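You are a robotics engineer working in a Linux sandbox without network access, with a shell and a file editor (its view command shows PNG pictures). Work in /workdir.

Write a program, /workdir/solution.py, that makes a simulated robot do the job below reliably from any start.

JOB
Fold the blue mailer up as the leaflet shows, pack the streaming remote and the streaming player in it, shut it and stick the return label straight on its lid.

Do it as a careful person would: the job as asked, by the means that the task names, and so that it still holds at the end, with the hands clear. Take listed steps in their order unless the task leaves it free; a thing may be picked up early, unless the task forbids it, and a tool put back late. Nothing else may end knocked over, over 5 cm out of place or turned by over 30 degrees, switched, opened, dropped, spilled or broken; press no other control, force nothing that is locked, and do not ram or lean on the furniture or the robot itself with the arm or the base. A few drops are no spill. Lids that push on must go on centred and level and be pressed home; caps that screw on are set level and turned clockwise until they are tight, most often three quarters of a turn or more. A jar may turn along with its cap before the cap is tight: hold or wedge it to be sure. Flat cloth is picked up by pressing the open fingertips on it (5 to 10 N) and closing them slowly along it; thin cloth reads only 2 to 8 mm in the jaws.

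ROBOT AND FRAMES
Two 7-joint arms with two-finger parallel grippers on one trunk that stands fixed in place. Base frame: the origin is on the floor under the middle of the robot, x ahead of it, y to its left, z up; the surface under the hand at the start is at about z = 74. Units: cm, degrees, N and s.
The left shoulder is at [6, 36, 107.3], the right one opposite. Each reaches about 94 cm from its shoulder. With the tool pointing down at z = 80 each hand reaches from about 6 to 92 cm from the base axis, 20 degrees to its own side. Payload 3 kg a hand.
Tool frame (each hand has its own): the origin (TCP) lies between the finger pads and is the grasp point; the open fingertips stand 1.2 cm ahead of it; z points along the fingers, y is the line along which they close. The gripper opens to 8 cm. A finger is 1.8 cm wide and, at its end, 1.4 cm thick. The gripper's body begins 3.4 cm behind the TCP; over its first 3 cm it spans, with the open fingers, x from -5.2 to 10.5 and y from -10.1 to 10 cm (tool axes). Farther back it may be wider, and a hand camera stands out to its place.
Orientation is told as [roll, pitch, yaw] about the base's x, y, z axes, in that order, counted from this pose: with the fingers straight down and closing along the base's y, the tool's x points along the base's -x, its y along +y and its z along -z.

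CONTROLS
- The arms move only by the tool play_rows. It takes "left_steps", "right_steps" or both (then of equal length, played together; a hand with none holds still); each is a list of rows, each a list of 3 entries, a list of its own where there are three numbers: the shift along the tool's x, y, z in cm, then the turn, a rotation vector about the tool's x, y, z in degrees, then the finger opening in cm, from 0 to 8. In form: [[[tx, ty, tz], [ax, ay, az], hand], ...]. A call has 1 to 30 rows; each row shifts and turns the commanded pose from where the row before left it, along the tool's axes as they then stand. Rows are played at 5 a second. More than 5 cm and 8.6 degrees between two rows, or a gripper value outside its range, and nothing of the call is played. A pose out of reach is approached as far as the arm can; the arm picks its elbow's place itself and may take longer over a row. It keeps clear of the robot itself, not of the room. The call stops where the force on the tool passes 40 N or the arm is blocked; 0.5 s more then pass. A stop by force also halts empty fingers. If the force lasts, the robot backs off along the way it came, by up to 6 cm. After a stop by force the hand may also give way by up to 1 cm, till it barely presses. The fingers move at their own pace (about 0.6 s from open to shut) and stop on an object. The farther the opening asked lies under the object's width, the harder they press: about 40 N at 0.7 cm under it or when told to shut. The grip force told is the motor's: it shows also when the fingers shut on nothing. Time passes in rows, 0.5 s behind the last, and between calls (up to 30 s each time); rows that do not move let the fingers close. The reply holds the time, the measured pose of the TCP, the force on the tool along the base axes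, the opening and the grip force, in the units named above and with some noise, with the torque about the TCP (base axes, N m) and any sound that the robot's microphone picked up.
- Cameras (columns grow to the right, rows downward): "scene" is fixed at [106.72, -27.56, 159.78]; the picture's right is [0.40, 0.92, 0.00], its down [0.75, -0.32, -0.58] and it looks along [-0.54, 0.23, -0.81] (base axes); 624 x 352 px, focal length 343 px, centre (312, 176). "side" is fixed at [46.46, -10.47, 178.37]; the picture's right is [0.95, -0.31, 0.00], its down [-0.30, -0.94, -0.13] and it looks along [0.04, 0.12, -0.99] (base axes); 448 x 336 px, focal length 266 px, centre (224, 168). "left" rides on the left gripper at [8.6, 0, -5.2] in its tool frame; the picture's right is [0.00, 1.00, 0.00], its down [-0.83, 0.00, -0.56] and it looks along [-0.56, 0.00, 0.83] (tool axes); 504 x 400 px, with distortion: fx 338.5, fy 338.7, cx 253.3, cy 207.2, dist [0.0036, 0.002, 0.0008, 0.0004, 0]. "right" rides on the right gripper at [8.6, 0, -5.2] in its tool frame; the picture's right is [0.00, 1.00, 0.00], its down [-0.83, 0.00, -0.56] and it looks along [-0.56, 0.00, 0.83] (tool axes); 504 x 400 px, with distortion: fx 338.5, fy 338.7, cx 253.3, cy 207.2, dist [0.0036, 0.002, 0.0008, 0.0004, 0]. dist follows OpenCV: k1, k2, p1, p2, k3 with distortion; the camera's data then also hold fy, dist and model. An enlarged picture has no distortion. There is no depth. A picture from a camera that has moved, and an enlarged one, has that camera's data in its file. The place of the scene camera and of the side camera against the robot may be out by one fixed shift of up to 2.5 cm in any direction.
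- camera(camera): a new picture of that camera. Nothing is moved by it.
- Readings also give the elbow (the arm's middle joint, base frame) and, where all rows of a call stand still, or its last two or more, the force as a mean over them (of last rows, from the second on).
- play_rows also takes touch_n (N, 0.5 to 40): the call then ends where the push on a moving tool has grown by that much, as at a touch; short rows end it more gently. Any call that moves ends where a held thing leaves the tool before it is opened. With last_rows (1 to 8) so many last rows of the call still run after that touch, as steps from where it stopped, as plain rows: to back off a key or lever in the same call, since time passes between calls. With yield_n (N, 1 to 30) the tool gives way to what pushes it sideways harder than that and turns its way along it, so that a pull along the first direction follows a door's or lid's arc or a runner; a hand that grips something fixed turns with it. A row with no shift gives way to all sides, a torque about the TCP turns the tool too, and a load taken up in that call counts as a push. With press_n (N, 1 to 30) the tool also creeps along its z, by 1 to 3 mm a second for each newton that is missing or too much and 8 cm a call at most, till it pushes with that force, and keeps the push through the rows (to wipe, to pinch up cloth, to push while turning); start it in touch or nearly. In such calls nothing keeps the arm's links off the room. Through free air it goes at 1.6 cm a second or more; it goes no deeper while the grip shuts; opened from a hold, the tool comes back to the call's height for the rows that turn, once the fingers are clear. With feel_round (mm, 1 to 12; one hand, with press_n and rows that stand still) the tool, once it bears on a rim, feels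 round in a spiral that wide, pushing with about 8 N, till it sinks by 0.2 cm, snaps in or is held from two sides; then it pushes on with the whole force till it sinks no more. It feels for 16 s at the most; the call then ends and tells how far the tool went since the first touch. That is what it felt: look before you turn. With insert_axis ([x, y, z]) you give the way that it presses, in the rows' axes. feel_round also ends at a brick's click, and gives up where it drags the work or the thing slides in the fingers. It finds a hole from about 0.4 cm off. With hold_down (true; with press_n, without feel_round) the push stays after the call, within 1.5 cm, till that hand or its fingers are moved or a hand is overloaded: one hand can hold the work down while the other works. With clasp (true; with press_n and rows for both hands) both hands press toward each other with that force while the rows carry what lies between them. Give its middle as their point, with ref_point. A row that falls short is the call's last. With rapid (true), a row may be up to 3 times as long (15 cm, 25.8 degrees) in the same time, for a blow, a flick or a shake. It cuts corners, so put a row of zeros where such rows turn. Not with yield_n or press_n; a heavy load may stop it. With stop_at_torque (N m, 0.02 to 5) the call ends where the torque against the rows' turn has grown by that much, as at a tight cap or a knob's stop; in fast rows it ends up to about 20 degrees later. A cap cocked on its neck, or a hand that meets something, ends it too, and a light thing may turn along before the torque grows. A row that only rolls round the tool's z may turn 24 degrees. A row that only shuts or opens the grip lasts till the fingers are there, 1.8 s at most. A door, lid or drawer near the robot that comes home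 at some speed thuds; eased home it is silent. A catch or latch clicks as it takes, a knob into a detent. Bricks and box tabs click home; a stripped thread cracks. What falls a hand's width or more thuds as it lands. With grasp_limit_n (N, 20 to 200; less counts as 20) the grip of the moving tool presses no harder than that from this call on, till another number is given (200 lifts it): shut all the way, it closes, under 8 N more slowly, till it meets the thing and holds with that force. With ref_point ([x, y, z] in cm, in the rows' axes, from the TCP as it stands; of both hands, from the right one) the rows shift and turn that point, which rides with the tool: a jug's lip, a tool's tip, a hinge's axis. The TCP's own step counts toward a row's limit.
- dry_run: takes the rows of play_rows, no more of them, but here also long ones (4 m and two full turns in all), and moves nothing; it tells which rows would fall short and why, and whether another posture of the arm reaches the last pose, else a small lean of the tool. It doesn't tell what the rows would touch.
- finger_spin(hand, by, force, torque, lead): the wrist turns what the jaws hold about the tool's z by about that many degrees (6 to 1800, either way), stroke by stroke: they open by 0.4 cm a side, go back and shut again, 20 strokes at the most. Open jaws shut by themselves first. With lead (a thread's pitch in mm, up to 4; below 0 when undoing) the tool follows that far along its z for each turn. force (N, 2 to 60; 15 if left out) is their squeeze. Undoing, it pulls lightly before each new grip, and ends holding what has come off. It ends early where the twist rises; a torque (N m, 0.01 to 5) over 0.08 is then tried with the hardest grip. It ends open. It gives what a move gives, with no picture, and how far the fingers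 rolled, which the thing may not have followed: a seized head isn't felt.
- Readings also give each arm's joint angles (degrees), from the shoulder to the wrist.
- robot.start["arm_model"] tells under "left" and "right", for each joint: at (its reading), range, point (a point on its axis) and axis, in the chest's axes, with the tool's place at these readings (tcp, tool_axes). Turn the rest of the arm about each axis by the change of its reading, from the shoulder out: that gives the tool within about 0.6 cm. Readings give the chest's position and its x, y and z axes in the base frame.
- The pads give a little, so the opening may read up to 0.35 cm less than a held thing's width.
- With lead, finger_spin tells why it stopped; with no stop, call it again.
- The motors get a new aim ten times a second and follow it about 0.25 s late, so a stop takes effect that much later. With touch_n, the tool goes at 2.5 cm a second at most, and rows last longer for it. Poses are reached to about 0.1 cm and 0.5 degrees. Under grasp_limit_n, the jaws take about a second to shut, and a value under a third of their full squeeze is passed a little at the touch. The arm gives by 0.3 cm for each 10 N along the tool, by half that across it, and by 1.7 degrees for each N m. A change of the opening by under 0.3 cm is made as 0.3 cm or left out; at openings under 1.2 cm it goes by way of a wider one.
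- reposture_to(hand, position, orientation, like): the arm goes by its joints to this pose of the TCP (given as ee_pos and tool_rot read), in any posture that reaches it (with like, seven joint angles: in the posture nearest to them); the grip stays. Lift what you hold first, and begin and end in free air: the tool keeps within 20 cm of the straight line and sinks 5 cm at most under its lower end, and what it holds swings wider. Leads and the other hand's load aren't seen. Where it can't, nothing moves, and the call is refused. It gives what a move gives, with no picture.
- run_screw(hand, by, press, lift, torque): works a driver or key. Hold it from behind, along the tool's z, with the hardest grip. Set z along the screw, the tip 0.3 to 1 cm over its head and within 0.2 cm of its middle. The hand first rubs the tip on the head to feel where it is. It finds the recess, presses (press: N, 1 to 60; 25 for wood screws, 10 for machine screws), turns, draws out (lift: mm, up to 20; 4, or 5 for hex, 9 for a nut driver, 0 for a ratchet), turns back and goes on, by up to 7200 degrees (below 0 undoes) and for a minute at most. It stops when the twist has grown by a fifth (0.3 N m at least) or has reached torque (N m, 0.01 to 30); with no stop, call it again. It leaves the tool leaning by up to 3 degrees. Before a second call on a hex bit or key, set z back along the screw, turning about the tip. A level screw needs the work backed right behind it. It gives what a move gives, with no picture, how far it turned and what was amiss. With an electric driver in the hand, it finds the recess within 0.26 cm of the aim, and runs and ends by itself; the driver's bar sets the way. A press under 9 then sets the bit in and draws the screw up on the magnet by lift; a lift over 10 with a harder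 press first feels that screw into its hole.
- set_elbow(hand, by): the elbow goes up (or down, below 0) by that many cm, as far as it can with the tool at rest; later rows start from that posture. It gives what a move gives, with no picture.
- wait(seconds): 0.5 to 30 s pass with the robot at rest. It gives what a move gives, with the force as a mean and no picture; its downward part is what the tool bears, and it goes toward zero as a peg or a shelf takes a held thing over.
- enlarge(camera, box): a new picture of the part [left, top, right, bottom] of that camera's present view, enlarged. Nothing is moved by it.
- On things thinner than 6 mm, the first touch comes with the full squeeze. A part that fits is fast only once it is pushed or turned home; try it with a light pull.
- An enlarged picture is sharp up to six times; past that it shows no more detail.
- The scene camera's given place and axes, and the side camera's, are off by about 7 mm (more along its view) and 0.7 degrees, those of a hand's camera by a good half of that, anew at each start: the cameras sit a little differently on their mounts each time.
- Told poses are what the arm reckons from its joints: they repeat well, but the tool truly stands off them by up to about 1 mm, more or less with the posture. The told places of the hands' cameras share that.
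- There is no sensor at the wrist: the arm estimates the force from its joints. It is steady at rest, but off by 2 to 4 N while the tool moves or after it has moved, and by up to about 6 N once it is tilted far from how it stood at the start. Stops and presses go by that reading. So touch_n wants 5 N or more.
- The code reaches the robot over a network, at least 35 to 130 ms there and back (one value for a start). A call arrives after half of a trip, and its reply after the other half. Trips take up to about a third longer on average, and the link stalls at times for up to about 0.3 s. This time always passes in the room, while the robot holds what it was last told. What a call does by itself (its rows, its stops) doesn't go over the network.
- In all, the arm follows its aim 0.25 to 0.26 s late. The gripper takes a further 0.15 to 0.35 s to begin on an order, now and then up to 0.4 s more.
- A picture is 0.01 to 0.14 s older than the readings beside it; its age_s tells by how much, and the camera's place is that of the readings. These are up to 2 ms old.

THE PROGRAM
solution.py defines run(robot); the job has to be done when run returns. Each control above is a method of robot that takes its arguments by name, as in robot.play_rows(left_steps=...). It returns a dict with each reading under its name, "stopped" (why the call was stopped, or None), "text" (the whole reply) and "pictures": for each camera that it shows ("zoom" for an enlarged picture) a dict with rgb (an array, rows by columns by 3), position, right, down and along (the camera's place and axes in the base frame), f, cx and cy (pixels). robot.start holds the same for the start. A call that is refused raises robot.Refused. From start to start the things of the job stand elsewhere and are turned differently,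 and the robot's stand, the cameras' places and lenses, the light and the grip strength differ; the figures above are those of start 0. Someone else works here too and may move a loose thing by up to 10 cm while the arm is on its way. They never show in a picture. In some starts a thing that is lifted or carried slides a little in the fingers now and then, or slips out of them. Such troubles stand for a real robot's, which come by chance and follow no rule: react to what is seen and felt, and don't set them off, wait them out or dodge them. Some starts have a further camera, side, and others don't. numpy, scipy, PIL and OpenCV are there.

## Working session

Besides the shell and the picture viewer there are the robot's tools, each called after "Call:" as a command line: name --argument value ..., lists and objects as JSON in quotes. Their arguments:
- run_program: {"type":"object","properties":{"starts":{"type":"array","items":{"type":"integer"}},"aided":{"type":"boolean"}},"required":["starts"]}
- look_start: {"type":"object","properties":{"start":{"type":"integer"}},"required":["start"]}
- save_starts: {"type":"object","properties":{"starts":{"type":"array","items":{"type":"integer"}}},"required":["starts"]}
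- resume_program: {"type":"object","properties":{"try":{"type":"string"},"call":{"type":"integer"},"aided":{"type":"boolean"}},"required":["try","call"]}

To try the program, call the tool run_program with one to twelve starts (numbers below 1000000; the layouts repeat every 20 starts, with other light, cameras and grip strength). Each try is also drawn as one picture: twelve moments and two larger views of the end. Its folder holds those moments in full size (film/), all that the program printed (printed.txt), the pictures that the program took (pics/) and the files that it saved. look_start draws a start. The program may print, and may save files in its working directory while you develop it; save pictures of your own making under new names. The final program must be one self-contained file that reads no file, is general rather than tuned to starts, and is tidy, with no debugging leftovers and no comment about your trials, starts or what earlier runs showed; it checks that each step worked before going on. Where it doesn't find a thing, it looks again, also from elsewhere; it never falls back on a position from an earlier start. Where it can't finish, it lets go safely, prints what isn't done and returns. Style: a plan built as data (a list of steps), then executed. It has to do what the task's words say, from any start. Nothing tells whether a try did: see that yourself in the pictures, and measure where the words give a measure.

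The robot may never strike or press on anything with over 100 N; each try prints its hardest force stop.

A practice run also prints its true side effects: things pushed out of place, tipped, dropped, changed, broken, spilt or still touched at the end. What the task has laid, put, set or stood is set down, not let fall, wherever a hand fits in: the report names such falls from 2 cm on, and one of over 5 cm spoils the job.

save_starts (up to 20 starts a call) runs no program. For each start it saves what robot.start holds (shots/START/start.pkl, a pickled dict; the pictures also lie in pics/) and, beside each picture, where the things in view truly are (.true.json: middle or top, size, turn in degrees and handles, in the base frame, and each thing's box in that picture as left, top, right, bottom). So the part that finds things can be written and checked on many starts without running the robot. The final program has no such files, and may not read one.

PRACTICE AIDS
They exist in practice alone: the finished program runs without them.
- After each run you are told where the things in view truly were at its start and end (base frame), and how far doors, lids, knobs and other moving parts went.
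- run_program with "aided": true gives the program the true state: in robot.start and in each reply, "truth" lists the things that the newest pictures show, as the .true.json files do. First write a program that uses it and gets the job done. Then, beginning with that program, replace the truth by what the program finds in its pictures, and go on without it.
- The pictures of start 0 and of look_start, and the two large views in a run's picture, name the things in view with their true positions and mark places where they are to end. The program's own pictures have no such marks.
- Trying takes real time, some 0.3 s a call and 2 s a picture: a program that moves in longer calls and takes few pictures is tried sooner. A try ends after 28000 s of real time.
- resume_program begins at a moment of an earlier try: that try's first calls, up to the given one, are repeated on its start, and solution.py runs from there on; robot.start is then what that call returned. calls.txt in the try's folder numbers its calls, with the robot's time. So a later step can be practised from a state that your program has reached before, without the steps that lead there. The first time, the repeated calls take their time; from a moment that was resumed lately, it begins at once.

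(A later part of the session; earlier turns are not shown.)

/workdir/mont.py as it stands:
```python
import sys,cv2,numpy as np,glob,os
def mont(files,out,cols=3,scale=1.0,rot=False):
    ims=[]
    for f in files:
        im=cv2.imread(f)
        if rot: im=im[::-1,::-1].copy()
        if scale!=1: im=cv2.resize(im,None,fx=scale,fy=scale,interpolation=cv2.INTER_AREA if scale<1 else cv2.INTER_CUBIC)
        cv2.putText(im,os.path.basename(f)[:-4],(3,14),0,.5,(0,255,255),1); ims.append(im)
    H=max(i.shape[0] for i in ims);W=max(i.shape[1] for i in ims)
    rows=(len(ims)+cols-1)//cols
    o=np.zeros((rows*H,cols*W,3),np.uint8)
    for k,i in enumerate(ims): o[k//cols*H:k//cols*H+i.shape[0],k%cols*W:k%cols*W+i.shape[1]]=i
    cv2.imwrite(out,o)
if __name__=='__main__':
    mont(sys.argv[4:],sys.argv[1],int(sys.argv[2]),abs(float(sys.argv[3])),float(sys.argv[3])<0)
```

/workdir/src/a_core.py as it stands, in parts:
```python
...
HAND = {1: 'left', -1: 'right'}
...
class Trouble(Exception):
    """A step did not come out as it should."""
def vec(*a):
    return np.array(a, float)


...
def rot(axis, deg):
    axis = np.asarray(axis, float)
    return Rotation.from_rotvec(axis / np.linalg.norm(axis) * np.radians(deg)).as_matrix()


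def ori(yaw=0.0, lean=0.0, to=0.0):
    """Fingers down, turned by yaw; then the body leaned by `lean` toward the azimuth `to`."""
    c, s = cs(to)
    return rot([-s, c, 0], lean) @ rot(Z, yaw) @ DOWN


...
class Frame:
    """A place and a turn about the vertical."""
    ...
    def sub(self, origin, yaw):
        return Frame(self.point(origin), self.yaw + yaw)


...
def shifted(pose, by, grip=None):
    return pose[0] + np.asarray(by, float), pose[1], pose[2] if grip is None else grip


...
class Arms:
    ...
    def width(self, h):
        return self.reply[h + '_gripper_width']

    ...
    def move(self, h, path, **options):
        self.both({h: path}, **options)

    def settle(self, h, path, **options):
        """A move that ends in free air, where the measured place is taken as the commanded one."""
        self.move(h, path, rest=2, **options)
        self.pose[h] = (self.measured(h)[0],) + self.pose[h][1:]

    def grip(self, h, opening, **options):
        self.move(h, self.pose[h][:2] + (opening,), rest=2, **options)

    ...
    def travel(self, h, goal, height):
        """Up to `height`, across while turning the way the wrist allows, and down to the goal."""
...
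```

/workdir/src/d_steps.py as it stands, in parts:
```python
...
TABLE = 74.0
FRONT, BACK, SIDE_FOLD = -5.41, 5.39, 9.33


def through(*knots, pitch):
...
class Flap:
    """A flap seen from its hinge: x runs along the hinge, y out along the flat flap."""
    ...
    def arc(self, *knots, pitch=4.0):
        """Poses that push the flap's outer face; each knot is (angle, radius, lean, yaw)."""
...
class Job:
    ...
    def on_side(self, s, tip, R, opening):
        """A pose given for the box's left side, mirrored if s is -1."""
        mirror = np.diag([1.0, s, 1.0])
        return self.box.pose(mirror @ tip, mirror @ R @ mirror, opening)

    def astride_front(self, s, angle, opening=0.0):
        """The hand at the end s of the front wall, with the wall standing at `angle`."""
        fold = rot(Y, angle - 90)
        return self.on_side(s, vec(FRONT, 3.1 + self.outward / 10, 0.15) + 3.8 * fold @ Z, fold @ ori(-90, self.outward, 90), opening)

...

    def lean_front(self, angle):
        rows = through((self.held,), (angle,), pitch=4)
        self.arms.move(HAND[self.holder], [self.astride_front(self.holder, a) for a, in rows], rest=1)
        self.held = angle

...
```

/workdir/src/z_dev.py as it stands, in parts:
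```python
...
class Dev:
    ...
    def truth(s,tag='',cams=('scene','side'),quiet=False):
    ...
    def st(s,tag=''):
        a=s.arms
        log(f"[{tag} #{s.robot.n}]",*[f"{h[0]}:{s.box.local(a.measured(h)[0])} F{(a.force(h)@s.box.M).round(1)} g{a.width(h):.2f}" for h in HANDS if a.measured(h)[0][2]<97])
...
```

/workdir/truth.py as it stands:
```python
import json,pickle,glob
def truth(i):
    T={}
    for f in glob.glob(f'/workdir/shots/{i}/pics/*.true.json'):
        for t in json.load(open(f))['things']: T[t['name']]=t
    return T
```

```bash
cd /workdir && cat src/z_dev.py && cat src/y_run.py && cat mk lg && ls -la . src runs | head -120
```

```text
# ---------------------------------------------------------------- development only
import builtins
np.set_printoptions(precision=2,suppress=True,linewidth=170)
_f=open('log.txt','w')
def log(*a,**k): builtins.print(*a,**k,file=_f,flush=True)
SH={'left inner wall':'LI','left wall top':'LT','left outer wall':'LO','right inner wall':'RI','right wall top':'RT','right outer wall':'RO','front wall':'F','back wall':'B','lid':'lid','tuck flap':'tuck','left front ear':'LFE','right front ear':'RFE','left back ear':'LBE','right back ear':'RBE','left lid wing':'LW','right lid wing':'RW'}
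PIV={'back wall':(5.39,0),'front wall':(-5.41,0),'left outer wall':(0,9.33),'right outer wall':(0,-9.33)}
class Count:
    "counts calls so that the log can name resume points"
    def __init__(s,r): s.r=r; s.n=0; s.start=r.start; s.Refused=r.Refused
    def __getattr__(s,k):
        f=getattr(s.r,k)
        def g(**kw):
            s.n+=1; out=f(**kw)
            if k=='play_rows':
                if out['stopped']: log(f'  STOP@{s.n}',out['stopped'][:110])
                for l in out['text'].split('\n'):
                    if not l.startswith(('t:','left','right','chest','stop')): log('  >>',l[:160])
            return out
        return g
class Dev:
    T={}; A={}; k=0
    def truth(s,tag='',cams=('scene','side'),quiet=False):
        s.k+=1; A={}
        for c in cams:
            try: r=s.robot.camera(camera=c)
            except s.robot.Refused: continue
            tr=r['truth']
            if isinstance(tr,dict): tr=tr['things']
            for t in tr: t['_k']=s.k; s.T[t['name']]=t; A[t['name']]=t
        m=s.T['blue mailer']
        ang={SH[n[12:]]:t['now'] for n,t in A.items() if 'now' in t and n.startswith('blue')}; s.A.update(ang)
        a=[];b=[]
        if m['_k']==s.k: a.append((0,0));b.append(m['centre'][:2])
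        for n,p in PIV.items():
            t=A.get('blue mailer '+n)
            if t: a.append(p);b.append(t['pivot'][:2])
        if len(a)>1:
            a=np.array(a,float);b=np.array(b); a0=a-a.mean(0);b0=b-b.mean(0)
            th=np.degrees(np.arctan2((a0[:,0]*b0[:,1]-a0[:,1]*b0[:,0]).sum(),(a0*b0).sum())) if len(a)>2 or m['_k']!=s.k else m['yaw']+90
            s.tbox=Frame(vec(*(b.mean(0)-rot(Z,th)[:2,:2]@a.mean(0)),74),th)
        else: s.tbox=Frame(vec(*m['centre'][:2],74),m['yaw']+90)
        if not quiet: log(f'  <{tag} #{s.robot.n}>',' '.join(f"{n}={v:.0f}" for n,v in sorted(ang.items()) if abs(v)>1.6),'| box',s.tbox.o[:2],round(s.tbox.yaw,1),'z',m['centre'][2],'tilt',m['tilt'])
    def st(s,tag=''):
        a=s.arms
        log(f"[{tag} #{s.robot.n}]",*[f"{h[0]}:{s.box.local(a.measured(h)[0])} F{(a.force(h)@s.box.M).round(1)} g{a.width(h):.2f}" for h in HANDS if a.measured(h)[0][2]<97])
    def see(s,tag='',**k):
        s.truth(tag,**k); s.box=s.tbox
    def pic(s,cam,box=None):
        if box: s.robot.enlarge(camera=cam,box=box)
        else: s.robot.camera(camera=cam)
    def zoom(s,cam='scene',r=16,c=(0,0,3)):
        p=s.robot.camera(camera=cam)['pictures'][cam]; d=s.box.point(c)-p['position']; z=d@p['along']
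        x,y=p['cx']+p['f']*(d@p['right'])/z,p['cy']+p['f']*(d@p['down'])/z; w=p['f']*r/z; H,W=p['rgb'].shape[:2]
        s.robot.enlarge(camera=cam,box=[int(max(0,x-w)),int(max(0,y-.8*w)),int(min(W,x+w)),int(min(H,y+.8*w))])
    def need(s,n,lo,hi=999):
        assert lo<=s.A[n]<=hi,(n,s.A[n])
    fake=False
    def see(s,tag='',**k):
        s.truth(tag,**k); s.box=s.tbox; s.angle={'front':s.A.get('F',0),'back':s.A.get('B',0)}
    def layout(s):
        E={(52.8,6.0):39.3,(44.9,.5):30.7,(47,-14.4):33,(55.6,.8):40.3,(58.1,-12.6):42,(57.1,1.3):41,(59.4,-23.2):46,(53.7,-3.8):40,(57.3,-11.6):38,(47.2,-4.2):33.7,(43.6,-6.7):27,(44.7,-10.8):29.3,(55.3,-5.3):36,(54.5,.2):36,(56.1,-2.4):40.7,(55.8,-1.7):37,(46.4,-9.3):29,(43.7,-13.6):26,(54.7,-3.6):41.7,(58.6,-4.1):42.7}
        s.edge=E[min(E,key=lambda k:np.hypot(*(s.box.o[:2]-k)))]
        s.lane=(s.T['return label']['centre'][1]+7+min(s.T[n]['centre'][1] for n in('streaming remote','streaming player') if n in s.T)-5)/2


def run(robot):
    robot=Count(robot)
    J=type('J',(Job,Dev),{})(robot); arms=J.arms
    J.see('start'); J.edge=36; J.clear=TABLE+13
    J.holder=1; arms.pose['left']=arms.pose['left'][:2]+(0.,)
    J.roll_side(-1); J.park('right'); J.see('rolled'); J.zoom(); J.zoom('side')
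#!/bin/bash
cd /workdir/src; cat a_*.py $(ls b_*.py c_*.py 2>/dev/null) d_*.py z_dev.py ${1:-y_run.py} > /workdir/solution.py; python3 -m py_compile /workdir/solution.py
#!/bin/bash
n=$(ls -d /workdir/runs/* | tail -1 | xargs basename | cut -d_ -f1)
for d in /workdir/runs/${n}_*; do echo $d; cat $(find $d -name log.txt) | cut -c1-${1:-200}; done
.:
total 152
drwxr-xr-x  9 agent agent  4096 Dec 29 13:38 .
drwxr-xr-x 22 root  root   4096 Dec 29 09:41 ..
drwxr-xr-x  2 agent agent  4096 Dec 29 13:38 __pycache__
-rw-r--r--  1 agent agent   513 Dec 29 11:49 e1.py
-rw-r--r--  1 agent agent   915 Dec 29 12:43 f1.py
-rw-r--r--  1 agent agent   681 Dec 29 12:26 f2.py
-rwxr-xr-x  1 agent agent   510 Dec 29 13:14 f3
-rw-r--r--  1 agent agent  2529 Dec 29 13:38 fake.py
-rw-r--r--  1 agent agent   886 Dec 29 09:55 geo.py
-rw-r--r--  1 agent agent  1481 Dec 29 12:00 k1.py
-rw-r--r--  1 agent agent   685 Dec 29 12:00 k2.py
-rw-r--r--  1 agent agent  3219 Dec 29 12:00 kin.py
-rwxr-xr-x  1 agent agent   178 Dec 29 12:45 lg
-rw-r--r--  1 agent agent  5348 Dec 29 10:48 lib0.py
-rwxr-xr-x  1 agent agent   170 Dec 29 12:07 mk
-rwxr-xr-x  1 agent agent    88 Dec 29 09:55 mk.sh
-rw-r--r--  1 agent agent   776 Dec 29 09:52 mont.py
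-rw-r--r--  1 agent agent   822 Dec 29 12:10 ov.py
-rw-r--r--  1 agent agent   575 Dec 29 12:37 ov2.py
drwxr-xr-x  2 agent agent  4096 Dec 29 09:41 pics
-rw-r--r--  1 agent agent   793 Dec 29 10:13 rect.py
drwxr-xr-x 47 agent agent  4096 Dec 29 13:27 runs
-rw-r--r--  1 agent agent   319 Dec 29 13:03 s1.py
-rw-r--r--  1 agent agent   550 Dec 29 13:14 s2.py
drwxr-xr-x 22 agent agent  4096 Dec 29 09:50 shots
-rw-r--r--  1 agent agent   835 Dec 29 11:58 sil.py
-rw-r--r--  1 agent agent 26275 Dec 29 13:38 solution.py
drwxr-xr-x  2 agent agent  4096 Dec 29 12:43 src
drwxr-xr-x  3 agent agent  4096 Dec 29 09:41 start0
-rw-r--r--  1 agent agent   186 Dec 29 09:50 truth.py
drwxr-xr-x  2 agent agent  4096 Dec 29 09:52 v

runs:
total 188
drwxr-xr-x 47 agent agent 4096 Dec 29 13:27 .
drwxr-xr-x  9 agent agent 4096 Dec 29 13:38 ..
drwxr-xr-x  4 agent agent 4096 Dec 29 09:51 002_start1
drwxr-xr-x  4 agent agent 4096 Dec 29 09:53 003_start1
drwxr-xr-x  4 agent agent 4096 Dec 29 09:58 004_start12
drwxr-xr-x  4 agent agent 4096 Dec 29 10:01 005_start12
drwxr-xr-x  4 agent agent 4096 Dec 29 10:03 006_start12
drwxr-xr-x  4 agent agent 4096 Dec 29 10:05 007_start12
drwxr-xr-x  4 agent agent 4096 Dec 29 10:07 008_start12
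drwxr-xr-x  4 agent agent 4096 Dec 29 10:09 009_start12
drwxr-xr-x  4 agent agent 4096 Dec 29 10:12 010_start12
drwxr-xr-x  4 agent agent 4096 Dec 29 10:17 011_start12
drwxr-xr-x  4 agent agent 4096 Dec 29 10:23 012_start12
drwxr-xr-x  4 agent agent 4096 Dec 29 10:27 013_start12
drwxr-xr-x  4 agent agent 4096 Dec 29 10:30 014_start12
drwxr-xr-x  4 agent agent 4096 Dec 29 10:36 015_start12
drwxr-xr-x  4 agent agent 4096 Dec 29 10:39 016_start12
drwxr-xr-x  4 agent agent 4096 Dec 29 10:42 017_start12
drwxr-xr-x  4 agent agent 4096 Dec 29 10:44 018_start12
drwxr-xr-x  4 agent agent 4096 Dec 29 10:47 019_start6
drwxr-xr-x  4 agent agent 4096 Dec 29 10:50 020_start12
drwxr-xr-x  4 agent agent 4096 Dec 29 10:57 021_start12
drwxr-xr-x  4 agent agent 4096 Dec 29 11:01 022_start12
drwxr-xr-x  4 agent agent 4096 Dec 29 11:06 023_start12
drwxr-xr-x  4 agent agent 4096 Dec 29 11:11 024_start12
drwxr-xr-x  4 agent agent 4096 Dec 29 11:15 025_start12
drwxr-xr-x  4 agent agent 4096 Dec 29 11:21 026_start12
drwxr-xr-x  4 agent agent 4096 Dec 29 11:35 027_start12
drwxr-xr-x  4 agent agent 4096 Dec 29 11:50 028_start12
drwxr-xr-x  4 agent agent 4096 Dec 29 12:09 029_start12
drwxr-xr-x  4 agent agent 4096 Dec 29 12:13 030_start12
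drwxr-xr-x  4 agent agent 4096 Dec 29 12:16 031_start12
drwxr-xr-x  4 agent agent 4096 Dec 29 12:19 032_start12
drwxr-xr-x  4 agent agent 4096 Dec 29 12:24 033_start12
drwxr-xr-x  4 agent agent 4096 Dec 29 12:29 034_start12
drwxr-xr-x  4 agent agent 4096 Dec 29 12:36 035_start12
drwxr-xr-x  4 agent agent 4096 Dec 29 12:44 036_start10
drwxr-xr-x  4 agent agent 4096 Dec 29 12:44 036_start12
drwxr-xr-x  4 agent agent 4096 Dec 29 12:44 036_start17
drwxr-xr-x  4 agent agent 4096 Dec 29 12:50 037_start10
drwxr-xr-x  4 agent agent 4096 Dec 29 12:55 038_start12
drwxr-xr-x  4 agent agent 4096 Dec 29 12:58 039_start12
drwxr-xr-x  4 agent agent 4096 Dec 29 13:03 040_start12
drwxr-xr-x  4 agent agent 4096 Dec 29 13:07 041_start12
drwxr-xr-x  4 agent agent 4096 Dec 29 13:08 042_start12
drwxr-xr-x  4 agent agent 4096 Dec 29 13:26 043_start12
drwxr-xr-x  4 agent agent 4096 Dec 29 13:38 044_start12

src:
total 48
drwxr-xr-x 2 agent agent  4096 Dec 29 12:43 .
drwxr-xr-x 9 agent agent  4096 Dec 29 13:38 ..
-rw-r--r-- 1 agent agent  6705 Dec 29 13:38 a_core.py
-rw-r--r-- 1 agent agent 15224 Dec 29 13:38 d_steps.py
-rw-r--r-- 1 agent agent  7916 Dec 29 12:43 old_d1.txt
-rw-r--r-- 1 agent agent   280 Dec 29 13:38 y_run.py
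-rw-r--r-- 1 agent agent  4066 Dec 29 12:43 z_dev.py
```

Call:
resume_program --try "044_start12" --call 258 --aided true

```text
start 12: the program crashed; ended at 399 s after 38 calls; force stops 0; side effects: rp box front is still touched; rp box right inner is still touched; picture: runs/045_start12/film.png
truly, at the start (base frame, cm): blue mailer middle [55.3, -5.3, 74.1], turned -87.0 degrees; streaming remote middle [47.3, 25.4, 74.8], turned -68.0 degrees; blue mailer inside top [55.7, -5.3, 74.3], turned -87.0 degrees; streaming player middle [65.1, 24.0, 74.8], turned -109.0 degrees; return label middle [59.4, -44.0, 81.5], turned -78.0 degrees; blue mailer right inner wall middle [56.2, -24.1, 74.1], turned to 0.0 degrees (shut 90.0, open 0.0); blue mailer right wall top middle [56.1, -20.9, 74.1], turned to 0.0 degrees (shut 90.0, open 0.0); blue mailer right outer wall middle [55.9, -17.6, 74.1], turned to -0.0 degrees (shut 90.0, open 0.0); blue mailer right front ear middle [47.7, -17.1, 74.1], turned to -0.0 degrees (shut 90.0, open 0.0); blue mailer right back ear middle [64.1, -16.3, 74.1], turned to 0.0 degrees (shut 90.0, open 0.0); label feeder middle [63.4, -43.1, 77.7], turned -78.0 degrees; blue mailer front wall middle [47.0, -5.8, 74.1], turned to 0.0 degrees (shut 90.0, open 0.0); blue mailer right lid wing middle [72.4, -14.8, 74.1], turned to 0.0 degrees (shut 90.0, open 0.0); blue mailer left inner wall middle [54.3, 13.5, 74.1], turned to 0.0 degrees (shut 90.0, open 0.0); blue mailer back wall middle [63.6, -4.9, 74.1], turned to -0.0 degrees (shut 90.0, open 0.0); blue mailer left wall top middle [54.5, 10.2, 74.1], turned to 0.0 degrees (shut 90.0, open 0.0)
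truly, at the end (base frame, cm): blue mailer middle [54.9, -2.7, 74.2], turned -91.0 degrees; streaming remote middle [47.3, 25.4, 74.8], turned -68.0 degrees; blue mailer inside top [55.3, -2.7, 74.3], turned -91.0 degrees; streaming player middle [65.1, 24.0, 74.8], turned -109.0 degrees; return label middle [59.4, -44.0, 81.5], turned -78.0 degrees; blue mailer right wall top middle [54.9, -12.3, 80.4], turned to 38.1 degrees (shut 90.0, open 0.0); blue mailer right inner wall middle [54.9, -9.5, 79.3], turned to 84.6 degrees (shut 90.0, open 0.0); blue mailer left front ear middle [52.0, 6.5, 77.0], turned to 85.2 degrees (shut 90.0, open 0.0); blue mailer right outer wall middle [54.9, -12.2, 77.1], turned to 85.4 degrees (shut 90.0, open 0.0); blue mailer right front ear middle [51.8, -11.7, 77.0], turned to 89.1 degrees (shut 90.0, open 0.0); blue mailer right back ear middle [59.2, -11.8, 77.7], turned to 87.3 degrees (shut 90.0, open 0.0); blue mailer front wall middle [49.5, -2.6, 77.1], turned to 89.4 degrees (shut 90.0, open 0.0); blue mailer left outer wall middle [55.0, 8.8, 76.3], turned to 44.4 degrees (shut 90.0, open 0.0); blue mailer left wall top middle [55.1, 11.1, 78.6], turned to 1.2 degrees (shut 90.0, open 0.0); blue mailer left back ear middle [59.6, 7.2, 77.6], turned to 65.9 degrees (shut 90.0, open 0.0); blue mailer right lid wing middle [64.2, -13.1, 84.6], turned to 0.0 degrees (shut 90.0, open 0.0)
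truly, parts that move: blue mailer right inner wall turns from 90 (shut) to 0 (open) degrees: 0 at the start, 0 to 109.9 on the way, 84.6 at the end; blue mailer right wall top turns from 90 (shut) to 0 (open) degrees: 0 at the start, 0 to 64.4 on the way, 38.1 at the end; blue mailer right outer wall turns from 90 (shut) to 0 (open) degrees: -0 at the start, -0 to 96.2 on the way, 85.4 at the end; blue mailer right front ear turns from 90 (shut) to 0 (open) degrees: -0 at the start, -0 to 109.4 on the way, 89.1 at the end; blue mailer right back ear turns from 90 (shut) to 0 (open) degrees: 0 at the start, 0 to 105.2 on the way, 87.3 at the end; blue mailer front wall turns from 90 (shut) to 0 (open) degrees: 0 at the start, 0 to 89.5 on the way, 89.4 at the end; blue mailer right lid wing turns from 90 (shut) to 0 (open) degrees: 0 at the start, 0 to 0 on the way, 0 at the end; blue mailer left inner wall turns from 90 (shut) to 0 (open) degrees: 0 at the start, 0 to 1.4 on the way, 1.3 at the end
Traceback (most recent call last):
  File "solution.py", line 520, in run
    J.roll_side(-1); J.park('right'); J.see('rolled'); J.zoom(); J.zoom('side')
    ~~~~~~~~~~~^^^^
  File "solution.py", line 446, in roll_side
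    arms.settle(h, shifted(arms.pose[h], -6 * arms.pose[h][1][:, 2]), step=1.0)
    ~~~~~~~~~~~^^^^^^^^^^^^^^^^^^^^^^^^^^^^^^^^^^^^^^^^^^^^^^^^^^^^^^^^^^^^^^^^
  File "solution.py", line 145, in settle
    self.move(h, path, rest=2, **options)
    ~~~~~~~~~^^^^^^^^^^^^^^^^^^^^^^^^^^^^
  File "solution.py", line 141, in move
    self.both({h: path}, **options)
    ~~~~~~~~~^^^^^^^^^^^^^^^^^^^^^^
  File "solution.py", line 138, in both
    raise Trouble(stopped)
<run_path>.Trouble: stopped in row 4 (right hand): the held thing left the tool; the commanded pose is now the measured one
```

```bash
cd /workdir && ./lg; ls runs/045_start12/pics | tail -30
```

```text
/workdir/runs/045_start12
  <start #2> F=88 LBE=66 LFE=84 LO=44 RBE=65 RO=45 | box [55.1  -2.65] -0.1 z 74.2 tilt 1
[(60, 0) #4] l:[-5.52  5.89  3.96] F[ 2.  -1.6  2.7] g0.29 r:[ -0.32 -18.31   7.51] F[ 1.7  1.3 -2.6] g5.19
  < #6> F=89 LBE=66 LFE=84 LO=44 RBE=74 RFE=86 RO=60 | box [55.   -2.63] -0.0 z 74.2 tilt 1
[(90, 10) #7] l:[-5.52  5.89  3.96] F[ 1.3 -0.4  2.5] g0.29 r:[ -0.37 -12.1    9.48] F[ 1.3 -1.2 -2.6] g5.17
  < #9> F=89 LBE=66 LFE=85 LO=44 RBE=90 RFE=90 RI=5 RO=90 | box [55.   -2.63] -0.0 z 74.2 tilt 1
[(90, 50) #10] l:[-5.52  5.91  3.97] F[2.1 0.8 2.1] g0.29 r:[-0.32 -8.89  8.17] F[-0.6 -0.8 -0.5] g5.17
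  < #12> F=89 LBE=66 LFE=84 LO=44 RBE=93 RFE=90 RI=13 RO=90 RT=36 | box [55.03 -2.59] 0.3 z 74.2 tilt 1
[(90, 90) #13] l:[-5.52  5.88  3.93] F[ 1.7 -1.1  0.4] g0.29 r:[-0.3  -7.37  5.67] F[1.9 1.8 1.5] g4.82
  < #15> F=89 LBE=66 LFE=84 LO=44 RFE=90 RI=23 RO=90 RT=64 | box [55.08 -2.59] 0.3 z 74.2 tilt 1
  STOP@18 stopped in row 15 (right hand): the held thing left the tool; the commanded pose is now the measured one
[(90, 135) #19] l:[-5.54  5.92  3.89] F[ 1.2 -0.3 -0.3] g0.29 r:[-0.39 -7.81  3.62] F[2.  0.8 3.7] g3.52
  < #21> B=66 F=89 LBE=66 LFE=85 LO=44 RBE=91 RFE=89 RI=89 RO=89 RT=46 | box [55.   -2.58] 0.0 z 74.2 tilt 0
[(90, 170) #24] l:[-5.57  5.85  3.79] F[ 1.1 -1.7 -2.4] g0.29 r:[-0.44 -8.17  3.51] F[ 0.3  6.5 15. ] g2.73
  < #26> B=66 F=90 LBE=66 LFE=85 LO=44 RBE=89 RFE=89 RI=109 RO=89 RT=38 | box [55.   -2.62] -0.0 z 74.2 tilt 0
[(90, 182) #29] l:[-5.58  5.8   3.82] F[ 1.9 -5.1 -3.4] g0.29 r:[-0.44 -8.22  3.52] F[-1.9 11.6 19.3] g2.73
  < #31> B=66 F=89 LBE=66 LFE=85 LO=44 RBE=89 RFE=89 RI=110 RO=89 RT=37 | box [55.  -2.7] 0.0 z 74.2 tilt 0
[squeezed #34] l:[-5.58  5.79  3.82] F[ 1.6 -5.1 -2.5] g0.29 r:[-0.42 -8.23  3.52] F[-1.5 11.2 18.6] g2.73
  < #36> B=66 F=89 LBE=66 LFE=85 LO=44 RBE=89 RFE=89 RI=110 RO=89 RT=37 | box [55.  -2.7] 0.0 z 74.2 tilt 0
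  STOP@38 stopped in row 4 (right hand): the held thing left the tool; the commanded pose is now the measured one
317_zoom.json
317_zoom.png
320_scene.json
320_scene.png
321_side.json
321_side.png
322_scene.json
322_scene.png
323_zoom.json
323_zoom.png
325_scene.json
325_scene.png
326_side.json
326_side.png
327_scene.json
327_scene.png
328_zoom.json
328_zoom.png
330_scene.json
330_scene.png
331_side.json
331_side.png
332_scene.json
332_scene.png
333_zoom.json
333_zoom.png
335_scene.json
335_scene.png
336_side.json
336_side.png
```

```bash
cd /workdir && python3 mont.py v/a.png 2 1 runs/045_start12/pics/{317,323,328,333}_zoom.png
```

```text
(no output)
```

View /workdir/v/a.png

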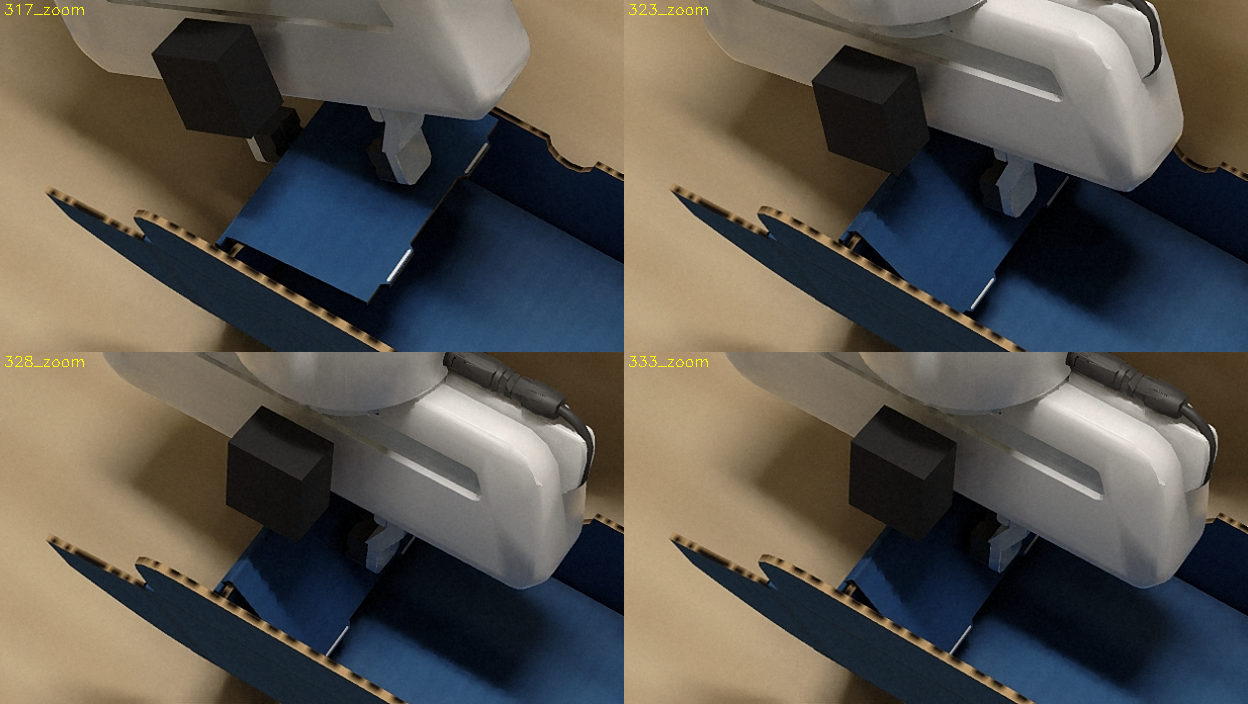

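```bash
cd /workdir && cat fake.py kin.py f1.py s2.py f3; grep -n "F=" runs/044_start12/*/log.txt runs/044_start12/log.txt 2>/dev/null | cut -c1-150 | head -40; grep -v "^\[" runs/043_start12/log.txt | cut -c1-150 | tail -40
```

```text
"plays rows through the offline arm model; reports reach, joint margins, arm gap, table clearance"
import numpy as np, kin
from scipy.spatial.transform import Rotation as Rot
D=np.diag([-1.,1,-1])
class Fake:
    Refused=RuntimeError
    def __init__(s,verbose=True):
        s.q={};s.p={};s.R={};s.g={}; s.tag=''; s.stats={}; s.verbose=verbose
        for h,y in (('left',44),('right',-44)):
            s.q[h],_=kin.reach(h,np.array([46,y,104.]),D,0); s.p[h]=np.array([46,y,105.2]); s.R[h]=D; s.g[h]=8.
        s.start=s.reply()
    def reply(s):
        r={'stopped':None,'text':'','t':0}
        for h in s.q:
            r[h+'_ee_pos']=s.p[h].copy(); r[h+'_tool_rot']=Rot.from_matrix(s.R[h]@D).as_euler('xyz',degrees=True); r[h+'_gripper_width']=s.g[h]; r[h+'_contact_force']=np.zeros(3)
        return r
    def play_rows(s,**kw):
        H=[h for h in s.q if h+'_steps' in kw]
        for k in range(len(kw[H[0]+'_steps'])):
            st=s.stats.setdefault(s.tag,dict(gap=(99,''),err=0,margin=(99,''),own=99,low=(99,'')))
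            for h in H:
                t,a,g=kw[h+'_steps'][k]; assert np.linalg.norm(t)<=5 and np.linalg.norm(a)<=8.6 and 0<=g<=8,(t,a,g)
                s.p[h]=s.p[h]+s.R[h]@t; s.R[h]=s.R[h]@Rot.from_rotvec(a,degrees=True).as_matrix(); s.g[h]=g
                s.q[h],e=kin.ik(h,s.p[h]+1.2*s.R[h][:,2],s.R[h],s.q[h],4)
                F=kin.fk(h,s.q[h])[-1]; e=np.linalg.norm(F[:3,3]-s.p[h]-1.2*s.R[h][:,2])+np.degrees(Rot.from_matrix(F[:3,:3].T@s.R[h]).magnitude())/5
                m=kin.margin(s.q[h],h); st['err']=max(st['err'],e); st['margin']=min(st['margin'],(m[0],h[0]+str(m[1]))); st['own']=min(st['own'],kin.own(h,s.q[h]))
                z=kin.caps(h,s.q[h])[3:,:,2].min(1)-kin.RAD[3:]-74; st['low']=min(st['low'],(z.min(),kin.NAMES[3+z.argmin()]))
            st['gap']=min(st['gap'],kin.gap(s.q['left'],s.q['right']))
        return s.reply()
    def wait(s,**k): return s.reply()
    def report(s,only_bad=False):
        for t,a in s.stats.items():
            bad=a['gap'][0]<4.5 or a['err']>.3 or a['margin'][0]<4 or a['own']<3
            if bad or not only_bad: print(f"{'!!' if bad else '  '}{t:16s} gap{a['gap'][0]:5.1f} {a['gap'][1]:12s} err{a['err']:4.1f} margin{a['margin'][0]:4.0f} {a['margin'][1]} own{a['own']:4.0f} low{a['low'][0]:5.1f} {a['low'][1]}")
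        s.stats={}
def load(files=('a_core.py','d_steps.py')):
    G={}; exec(''.join(open('/workdir/src/'+f).read() for f in files),G)
    G["Job"].zoom=G["Job"].st=G['Job'].truth=lambda *a,**k:None
    return G
"offline Panda model: reach and arm-to-arm clearance"
import numpy as np
from scipy.spatial.transform import Rotation as Rot
DH=[(0,33.3,0),(0,0,-90),(0,31.6,90),(8.25,0,90),(-8.25,38.4,-90),(0,0,90),(8.8,0,90)]
LO=np.radians([-164,-99,-164,-174,-164,1,-164]); HI=np.radians([164,99,164,-6,164,213,164])
LIM={'right':(LO,HI),'left':(LO+np.radians([0]*6+[90]),HI+np.radians([0]*6+[90]))}
BASE={'left':np.array([6,36,74.]),'right':np.array([6,-36,74.])}
HOME=np.radians([0,-10,0,-140,0,130,45])
def fk(h,q):
    T=np.eye(4); T[:3,3]=BASE[h]; out=[]
    for (a,d,al),t in zip(DH,q):
        ca,sa=np.cos(np.radians(al)),np.sin(np.radians(al)); c,s=np.cos(t),np.sin(t)
        T=T@np.array([[c,-s,0,a],[s*ca,c*ca,-sa,-d*sa],[s*sa,c*sa,ca,d*ca],[0,0,0,1]]); out.append(T)
    E=np.eye(4); E[:3,:3]=Rot.from_euler('z',135,degrees=True).as_matrix(); E[2,3]=21.9
    return out+[T@E]          # last frame: fingertip
def ik(h,p,R,q,it=60):
    q=q.copy(); LO,HI=LIM[h]
    for _ in range(it):
        F=fk(h,q); e=np.r_[p-F[-1][:3,3],20*Rot.from_matrix(R@F[-1][:3,:3].T).as_rotvec()]
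        J=np.array([np.r_[np.cross(T[:3,2],F[-1][:3,3]-T[:3,3]),20*T[:3,2]] for T in F[:7]]).T
        Ji=J.T@np.linalg.inv(J@J.T+1.0*np.eye(6)); n=np.linalg.norm(e)
        mid=(HOME-q)*np.array([.3,.3,1,.3,.6,.3,.05])
        lim=np.maximum(0,LO+.25-q)-np.maximum(0,q-HI+.25)
        dq=Ji@(e*min(1,6/max(n,1e-9)))+(np.eye(7)-Ji@J)@(.15*mid+.8*lim)
        q=np.clip(q+dq,LO,HI)
        if n<.02 and np.abs(dq).max()<2e-3: break
    return q,n
CAPS=[(0,(0,0,-33.3),(0,0,-5),7),(1,(0,0,-6),(0,0,6),6.5),(2,(0,0,-22),(0,0,-7),6.5),(2,(0,0,-7),(8.25,4,0),6),(3,(0,0,-6),(0,0,6),6.5),(3,(0,0,4),(-8.25,8,0),6),(4,(0,0,-31),(0,0,-21),6),
 (4,(0,6,-20),(0,9,-6),3.5),(4,(0,6,0),(0,8,0),5),(5,(0,0,-1),(0,0,1),5),(5,(8.8,-1,0),(8.8,4,0),4.6),(6,(0,0,5),(0,0,7),4.5),(6,(0,0,8),(4.5,4.5,8),2.5),
 (7,(0,-7.5,-9),(0,7.5,-9),3),(7,(0,-8,-6.7),(0,8,-6.7),2.2),(7,(9.3,0,-8.2),(3,0,-11),1.8),(7,(-3.6,0,-7),(-3.6,0,-9),2)]
NAMES='base sh up up2 elb elb2 fore fore2 bulge w5 w6 w7 knob hand1 hand2 cam box'.split()
def caps(h,q):
    F=fk(h,q); t=np.linspace(0,1,6)[:,None]
    return np.array([(np.array(a)*(1-t)+np.array(b)*t)@F[i][:3,:3].T+F[i][:3,3] for i,a,b,r in CAPS])
RAD=np.array([c[3] for c in CAPS])
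def gap(ql,qr):
    A,B=caps('left',ql),caps('right',qr)
    D=np.linalg.norm(A[:,None,:,None]-B[None,:,None,:],axis=-1).min((2,3))-RAD[:,None]-RAD[None]
    i,j=np.unravel_index(D.argmin(),D.shape); return D[i,j],NAMES[i]+'/'+NAMES[j]
def own(h,q):
    A=caps(h,q); D=np.linalg.norm(A[:2,None,:,None]-A[None,8:,None,:],axis=-1).min((2,3))-RAD[:2,None]-RAD[None,8:]
    return D.min()
def margin(q,h):
    LO,HI=LIM[h]
    m=np.degrees(np.minimum(q-LO,HI-q)); return m.min(),m.argmin()+1
def reach(h,p,R,yaw):
    "from home, by way of an upright hand with this yaw"
    LO,HI=LIM[h]; q=HOME.copy(); q[6]=np.clip(np.radians(45-yaw)+np.arctan2(p[1]-BASE[h][1],p[0]-6),LO[6],HI[6]); q[0]=np.arctan2(p[1]-BASE[h][1],p[0]-6)
    return ik(h,p,R,q,200)
if __name__=='__main__':
    print(fk('left',np.radians([1.93,-14.77,-2.42,-145.77,-.82,131,45]))[-1].round(2))
    print(fk('right',np.radians([21.1,-6.2,5.4,-130.4,.7,124.2,71]))[-1].round(2))
from fake import *
from truth import truth
import sys
from multiprocessing import Pool
globals().update(load())
Job.fake=True; Job.need=lambda *a:None
EDGE={0:39.3,1:30.7,2:33,3:40.3,4:42,5:41,6:46,7:40,8:38,9:33.7,10:27,11:29.3,12:36,13:36,14:40.7,15:37,16:29,17:26,18:41.7,19:42.7}
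exec(open(sys.argv[1]).read())
def one(i):
    import io,contextlib
    T=truth(i); m=T['blue mailer']; f=Fake(); J=Job(f); J.box=Frame((*m['centre'][:2],74),m['yaw']+90); J.angle={'front':52}; J.edge=EDGE[i]; J.T=T
    J.lane=(T['return label']['centre'][1]+7+min(T[n]['centre'][1] for n in('streaming remote','streaming player'))-5)/2
    for n,*a in steps(J):
        f.tag=n[:15]; getattr(J,n)(*a)
    o=io.StringIO()
    with contextlib.redirect_stdout(o): print(i,end=' '); f.report(len(sys.argv)<3)
    return o.getvalue()
if __name__=='__main__': print(*Pool(2).map(one,[int(a) for a in sys.argv[2:]] or range(20)),sep='')
import os
def steps(J):
    J.box=Frame((float(os.environ.get('X',48)),J.lane,74),0); J.angle={'front':55,'back':76}; J.clear=100
    return [('pinch_front',1),('lean_front',80),('fold_back_ear',-1),('fold_front_ear',-1),('park','right'),('unpinch',),('park','left'),('pinch_front',-1),('lean_front',80),('fold_back_ear',1),('fold_front_ear',1),('lean_front',73),('raise_side',1),('lean_front',90),('roll_side',1),('park','left'),('unpinch',),('park','right'),('pinch_front',1),('lean_front',73),('raise_side',-1),('lean_front',90),('roll_side',-1)]
#!/bin/bash
python3 f1.py $1 | python3 -c "
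import sys,re,collections
D=collections.defaultdict(list); i=None
for l in sys.stdin:
    m=re.match(r'((?:\d+ )*)!!(\S+)\s+gap *(\S+) (\S+)\s+err *(\S+) margin *(\S+) (\S+)',l)
    if not m: continue
    if m[1]: i=m[1].split()[-1]
    D[m[2]].append((i,float(m[3]),m[4],float(m[5]),float(m[6]),m[7]))
for k,v in D.items():
    g=min(v,key=lambda a:a[1]); print(k,'| gap',g[1],g[2],'n',sum(a[1]<4 for a in v),'| err',[(a[0],a[3],a[5]) for a in v if a[3]>.3][:8])
"
runs/044_start12/log.txt:1:  <start #2> B=66 F=72 LFE=79 LO=47 RBE=65 RFE=81 lid=7 | box [55.88 -6.92] -2.1 z 74.1 tilt 0
runs/044_start12/log.txt:3:  <pinched #15> B=66 F=72 LBE=66 LFE=79 LO=46 RBE=65 RFE=81 lid=7 | box [55.01 -2.78] 0.0 z 74.2 tilt 1
runs/044_start12/log.txt:5:  <rolled #18> B=67 F=72 LBE=66 LFE=79 LO=46 RBE=65 RFE=81 lid=7 | box [54.91 -2.78] -0.6 z 75.4 tilt 7
runs/044_start12/log.txt:8:  <level #23> F=72 LBE=66 LFE=79 LO=46 RBE=65 RFE=81 RI=5 RO=13 RT=6 | box [55.   -2.87] 0.0 z 74.3 tilt 1
runs/044_start12/log.txt:10:  < #26> F=72 LFE=79 LO=46 RBE=65 RFE=81 RI=7 RO=38 RT=8 | box [55.  -2.8] 0.0 z 74.3 tilt 1
runs/044_start12/log.txt:12:  < #29> F=72 LFE=79 LO=46 RBE=79 RFE=81 RI=4 RO=68 RT=5 | box [55.   -2.77] 0.0 z 74.2 tilt 1
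runs/044_start12/log.txt:14:  < #32> F=72 LFE=79 LO=46 RBE=105 RFE=109 RI=5 RO=96 RT=8 | box [55.   -2.75] 0.1 z 74.3 tilt 1
runs/044_start12/log.txt:15:  <right up #35> F=72 LBE=66 LFE=79 LO=46 RFE=81 RO=47 | box [54.98 -2.81] -0.3 z 74.2 tilt 1
runs/044_start12/log.txt:16:  <upright #40> F=88 LBE=66 LFE=84 LO=44 RBE=65 RO=45 | box [55.1  -2.65] -0.1 z 74.2 tilt 1
runs/044_start12/log.txt:18:  < #46> F=89 LBE=66 LFE=85 LO=44 RBE=74 RFE=87 RO=60 | box [54.98 -2.66] -0.4 z 74.2 tilt 1
runs/044_start12/log.txt:20:  < #49> F=89 LBE=66 LFE=85 LO=44 RBE=90 RFE=90 RI=5 RO=90 RT=6 | box [55.   -2.63] -0.0 z 74.2 tilt 1
runs/044_start12/log.txt:22:  < #52> F=89 LBE=66 LFE=85 LO=44 RBE=93 RFE=90 RI=13 RO=90 RT=37 | box [55.  -2.6] 0.0 z 74.2 tilt 1
runs/044_start12/log.txt:24:  < #55> F=89 LBE=66 LFE=85 LO=44 RBE=99 RFE=90 RI=24 RO=90 RT=64 | box [55.08 -2.59] 0.3 z 74.2 tilt 0
  <start #2> B=78 F=53 lid=9 | box [42.81 -9.46] -1.7 z 74.2 tilt 0
  <slid #11> B=73 F=60 lid=8 | box [54.42 -6.66] -0.4 z 74.2 tilt 0
  <pinched #18> B=71 F=79 lid=8 | box [54.62 -6.56] -0.4 z 74.1 tilt 0
  < #25> F=80 RBE=8 | box [54.6  -6.54] -0.6 z 74.2 tilt 0
  < #28> B=80 F=80 RBE=27 | box [54.6  -6.46] -0.6 z 74.2 tilt 0
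  < #31> B=78 F=80 RBE=52 lid=8 | box [54.62 -6.42] -0.2 z 74.2 tilt 0
  < #34> B=74 F=80 RBE=74 lid=8 | box [54.62 -6.44] -0.4 z 74.1 tilt 0
  < #37> B=68 F=80 RBE=100 lid=8 | box [54.7  -6.42] -0.0 z 74.2 tilt 0
  < #40> B=68 F=80 RBE=124 lid=8 | box [54.7  -6.42] -0.0 z 74.1 tilt 0
  <back ear #43> B=66 F=80 RBE=65 lid=8 | box [54.62 -6.46] -0.4 z 74.2 tilt 0
  < #50> B=67 F=80 RBE=65 RFE=89 | box [54.72 -6.42] 0.2 z 74.2 tilt 0
  < #53> B=67 F=80 RBE=65 RFE=156 | box [54.7  -6.42] -0.0 z 74.1 tilt 0
  <front ear #58> B=67 F=80 RBE=65 RFE=81 lid=8 | box [54.61 -6.51] 0.0 z 74.2 tilt 0
  <free #66> RBE=65 RFE=81 | box [55.41 -6.64] -2.0 z 74.1 tilt 0
  <pinched #75> B=67 F=77 RBE=65 RFE=81 lid=7 | box [55.88 -6.68] -1.6 z 74.1 tilt 0
  < #80> F=78 LBE=6 RBE=65 RFE=81 | box [55.68 -6.74] -1.5 z 74.1 tilt 0
  < #83> B=78 F=78 LBE=23 RBE=65 RFE=81 | box [55.6  -6.76] -1.3 z 74.2 tilt 0
  < #86> B=77 F=78 LBE=48 RBE=65 RFE=81 | box [55.6 -6.8] -1.2 z 74.1 tilt 0
  < #89> B=73 F=78 LBE=71 RBE=65 RFE=81 | box [55.62 -6.8 ] -1.4 z 74.1 tilt 0
  < #92> B=68 F=78 LBE=100 RBE=65 RFE=81 lid=7 | box [55.62 -6.8 ] -1.7 z 74.1 tilt 0
  < #95> B=67 F=78 LBE=126 RBE=65 RFE=81 lid=7 | box [55.64 -6.8 ] -1.7 z 74.1 tilt 0
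  <back ear #98> B=66 F=78 LBE=66 RBE=65 RFE=81 lid=7 | box [55.62 -6.8 ] -1.7 z 74.1 tilt 0
  < #103> F=78 LBE=66 LFE=88 RBE=65 RFE=81 | box [55.73 -6.83] -2.2 z 74.1 tilt 0
  < #106> B=66 F=78 LBE=66 LFE=152 RBE=65 RFE=81 | box [55.72 -6.82] -2.1 z 74.1 tilt 0
  <front ear #109> B=66 F=79 LBE=66 LFE=79 RBE=65 RFE=81 | box [55.7 -6.8] -1.9 z 74.1 tilt 0
  <rolled #115> F=72 LBE=66 LFE=79 RBE=65 RFE=81 RO=5 | box [55.8  -6.89] -1.9 z 75.0 tilt 5
  <level #120> F=72 LBE=66 LFE=79 LI=5 LO=14 LT=6 RBE=65 RFE=81 | box [55.88 -6.93] -2.2 z 74.2 tilt 0
  < #123> F=72 LBE=66 LFE=79 LI=7 LO=39 LT=8 RBE=65 RFE=81 | box [55.88 -6.93] -2.2 z 74.1 tilt 0
  < #126> F=72 LBE=78 LFE=80 LI=4 LO=67 LT=5 RBE=65 RFE=81 | box [55.88 -6.93] -2.2 z 74.1 tilt 0
  < #129> F=72 LBE=103 LFE=107 LI=6 LO=95 LT=8 RBE=65 RFE=81 lid=7 | box [55.88 -6.93] -2.2 z 74.2 tilt 0
  <left up #134> B=66 F=72 LFE=79 LO=47 RBE=65 RFE=81 lid=7 | box [55.88 -6.92] -2.1 z 74.1 tilt 0
```

```bash
cd /workdir && python3 - <<'E'
import re
p='src/d_steps.py'; s=open(p).read()
a=s.index("    def astride_front"); b=s.index("    def lean_front")
s=s[:a]+'''    def astride_front(self, s, angle, opening=0.0, twist=0.0):
        """The hand at the end s of the front wall, with the wall standing at `angle`."""
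        fold = rot(Y, angle - 90)
        along, height, outward = self.grasp
        return self.on_side(s, vec(FRONT, along, 0.15) + height * fold @ Z, fold @ rot(Z, twist) @ ori(-90, outward, 90), opening)

    def pinch_front(self, s, grasp=HIGH):
        """Take the front wall by its faces."""
        arms, h = self.arms, HAND[s]
        self.grasp = grasp
        self.held = float(np.clip(self.angle['front'], 73, 90))
        pose = self.astride_front(s, self.held, 5.0)
        arms.travel(h, shifted(pose, -(8.3 - grasp[1]) * pose[1][:, 2]), self.clear)
        arms.settle(h, pose, step=1.0)
        arms.move(h, pose[:2] + (1.5,))
        arms.grip(h, 0.0)
        if not 0.1 < arms.width(h) < 0.6 and not self.fake:
            raise Trouble('the front wall is not between the fingers')
        self.holder = s

    def clamp_ears(self):
        """Push the back wall upright and lay the holding hand's palm on its ear, so that both walls stay up."""
        arms, s = self.arms, self.holder
        holder, h = HAND[s], HAND[-s]
        flap = Flap(self.box.sub((BACK, -4 * s, 0), -90), 21.66, 0.0, lead=-s, flip=s > 0)
        start = flap.arc((45, 17, 28, 0), (45, 17, 28, 0))[0]
        arms.travel(h, start, self.clear)
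        push = flap.arc((45, 17, 28, 0), (97, 17, 28, 0))
        arms.move(h, push, rest=1); self.st('pushed'); self.truth('pushed')
        arms.grip(holder, 0.9)
        arms.move(holder, self.astride_front(s, self.held, 0.9, 12), turn=3.0); self.st('twisted'); self.truth('twisted')
        along, height, outward = self.grasp
        self.grasp, self.held = (along, height - 0.3, outward), 91.5
        arms.move(holder, self.astride_front(s, self.held, 0.9, 12), turn=2.0, step=0.2, rest=2); self.st('leaned'); self.truth('leaned')
        arms.move(holder, arms.pose[holder], rest=8, press_n=18, hold_down=True); self.st('pressed'); self.truth('pressed')
        arms.move(h, push[::-2]); self.st('free'); self.truth('free')

'''+s[b:]
s=s.replace("FRONT, BACK, SIDE_FOLD = -5.41, 5.39, 9.33\n","FRONT, BACK, SIDE_FOLD = -5.41, 5.39, 9.33\nHIGH, UPRIGHT, DEEP = (6.0, 3.8, 29), (3.1, 3.8, 0), (6.55, 1.7, 12)      # holds on the front wall: along, height, lean\n")
open(p,'w').write(s)
E
cat > s2.py <<'E'
import os
def steps(J):
    J.box=Frame((float(os.environ.get('X',54)),J.lane,74),0); J.angle={'front':72,'back':66}; J.clear=100
    return [('pinch_front',1,DEEP),('lean_front',78),('clamp_ears',),('roll_side',-1)]
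E
./f3 s2.py; python3 f1.py s2.py 12 3
```

```text
clamp_ears | gap 5.6 hand2/hand1 n 0 | err [('0', 27.5, 'r4'), ('1', 24.7, 'r4'), ('2', 1.1, 'r4'), ('3', 37.0, 'r4'), ('4', 11.1, 'r4'), ('5', 7.1, 'r4'), ('6', 0.5, 'r4'), ('7', 3.6, 'r4')]
roll_side | gap -5.2 hand1/hand1 n 20 | err [('0', 25.0, 'r4'), ('1', 14.0, 'r4'), ('2', 1.8, 'r4'), ('3', 38.8, 'r2'), ('4', 37.5, 'r2'), ('5', 5.4, 'r4'), ('6', 0.5, 'r4'), ('7', 2.4, 'r4')]
12   pinch_front      gap 28.7 w6/bulge     err 0.0 margin  22 l4 own  22 low  3.5 hand2
  lean_front       gap 33.5 w6/hand2     err 0.0 margin  25 l6 own  29 low  3.5 hand2
!!clamp_ears       gap  8.0 w6/hand2     err 1.9 margin  15 r4 own  24 low  4.3 hand2
!!roll_side        gap  1.7 box/hand1    err 2.7 margin  23 r4 own  26 low  3.4 hand2
3   pinch_front      gap 38.0 box/bulge    err 0.0 margin  18 l6 own  20 low  3.5 hand2
  lean_front       gap 39.6 elb/elb      err 0.0 margin  18 l6 own  23 low  3.5 hand2
!!clamp_ears       gap  6.1 hand2/hand1  err37.0 margin   0 r4 own  24 low  2.0 box
!!roll_side        gap -4.5 box/hand1    err38.8 margin   0 r2 own  44 low -0.1 box
```

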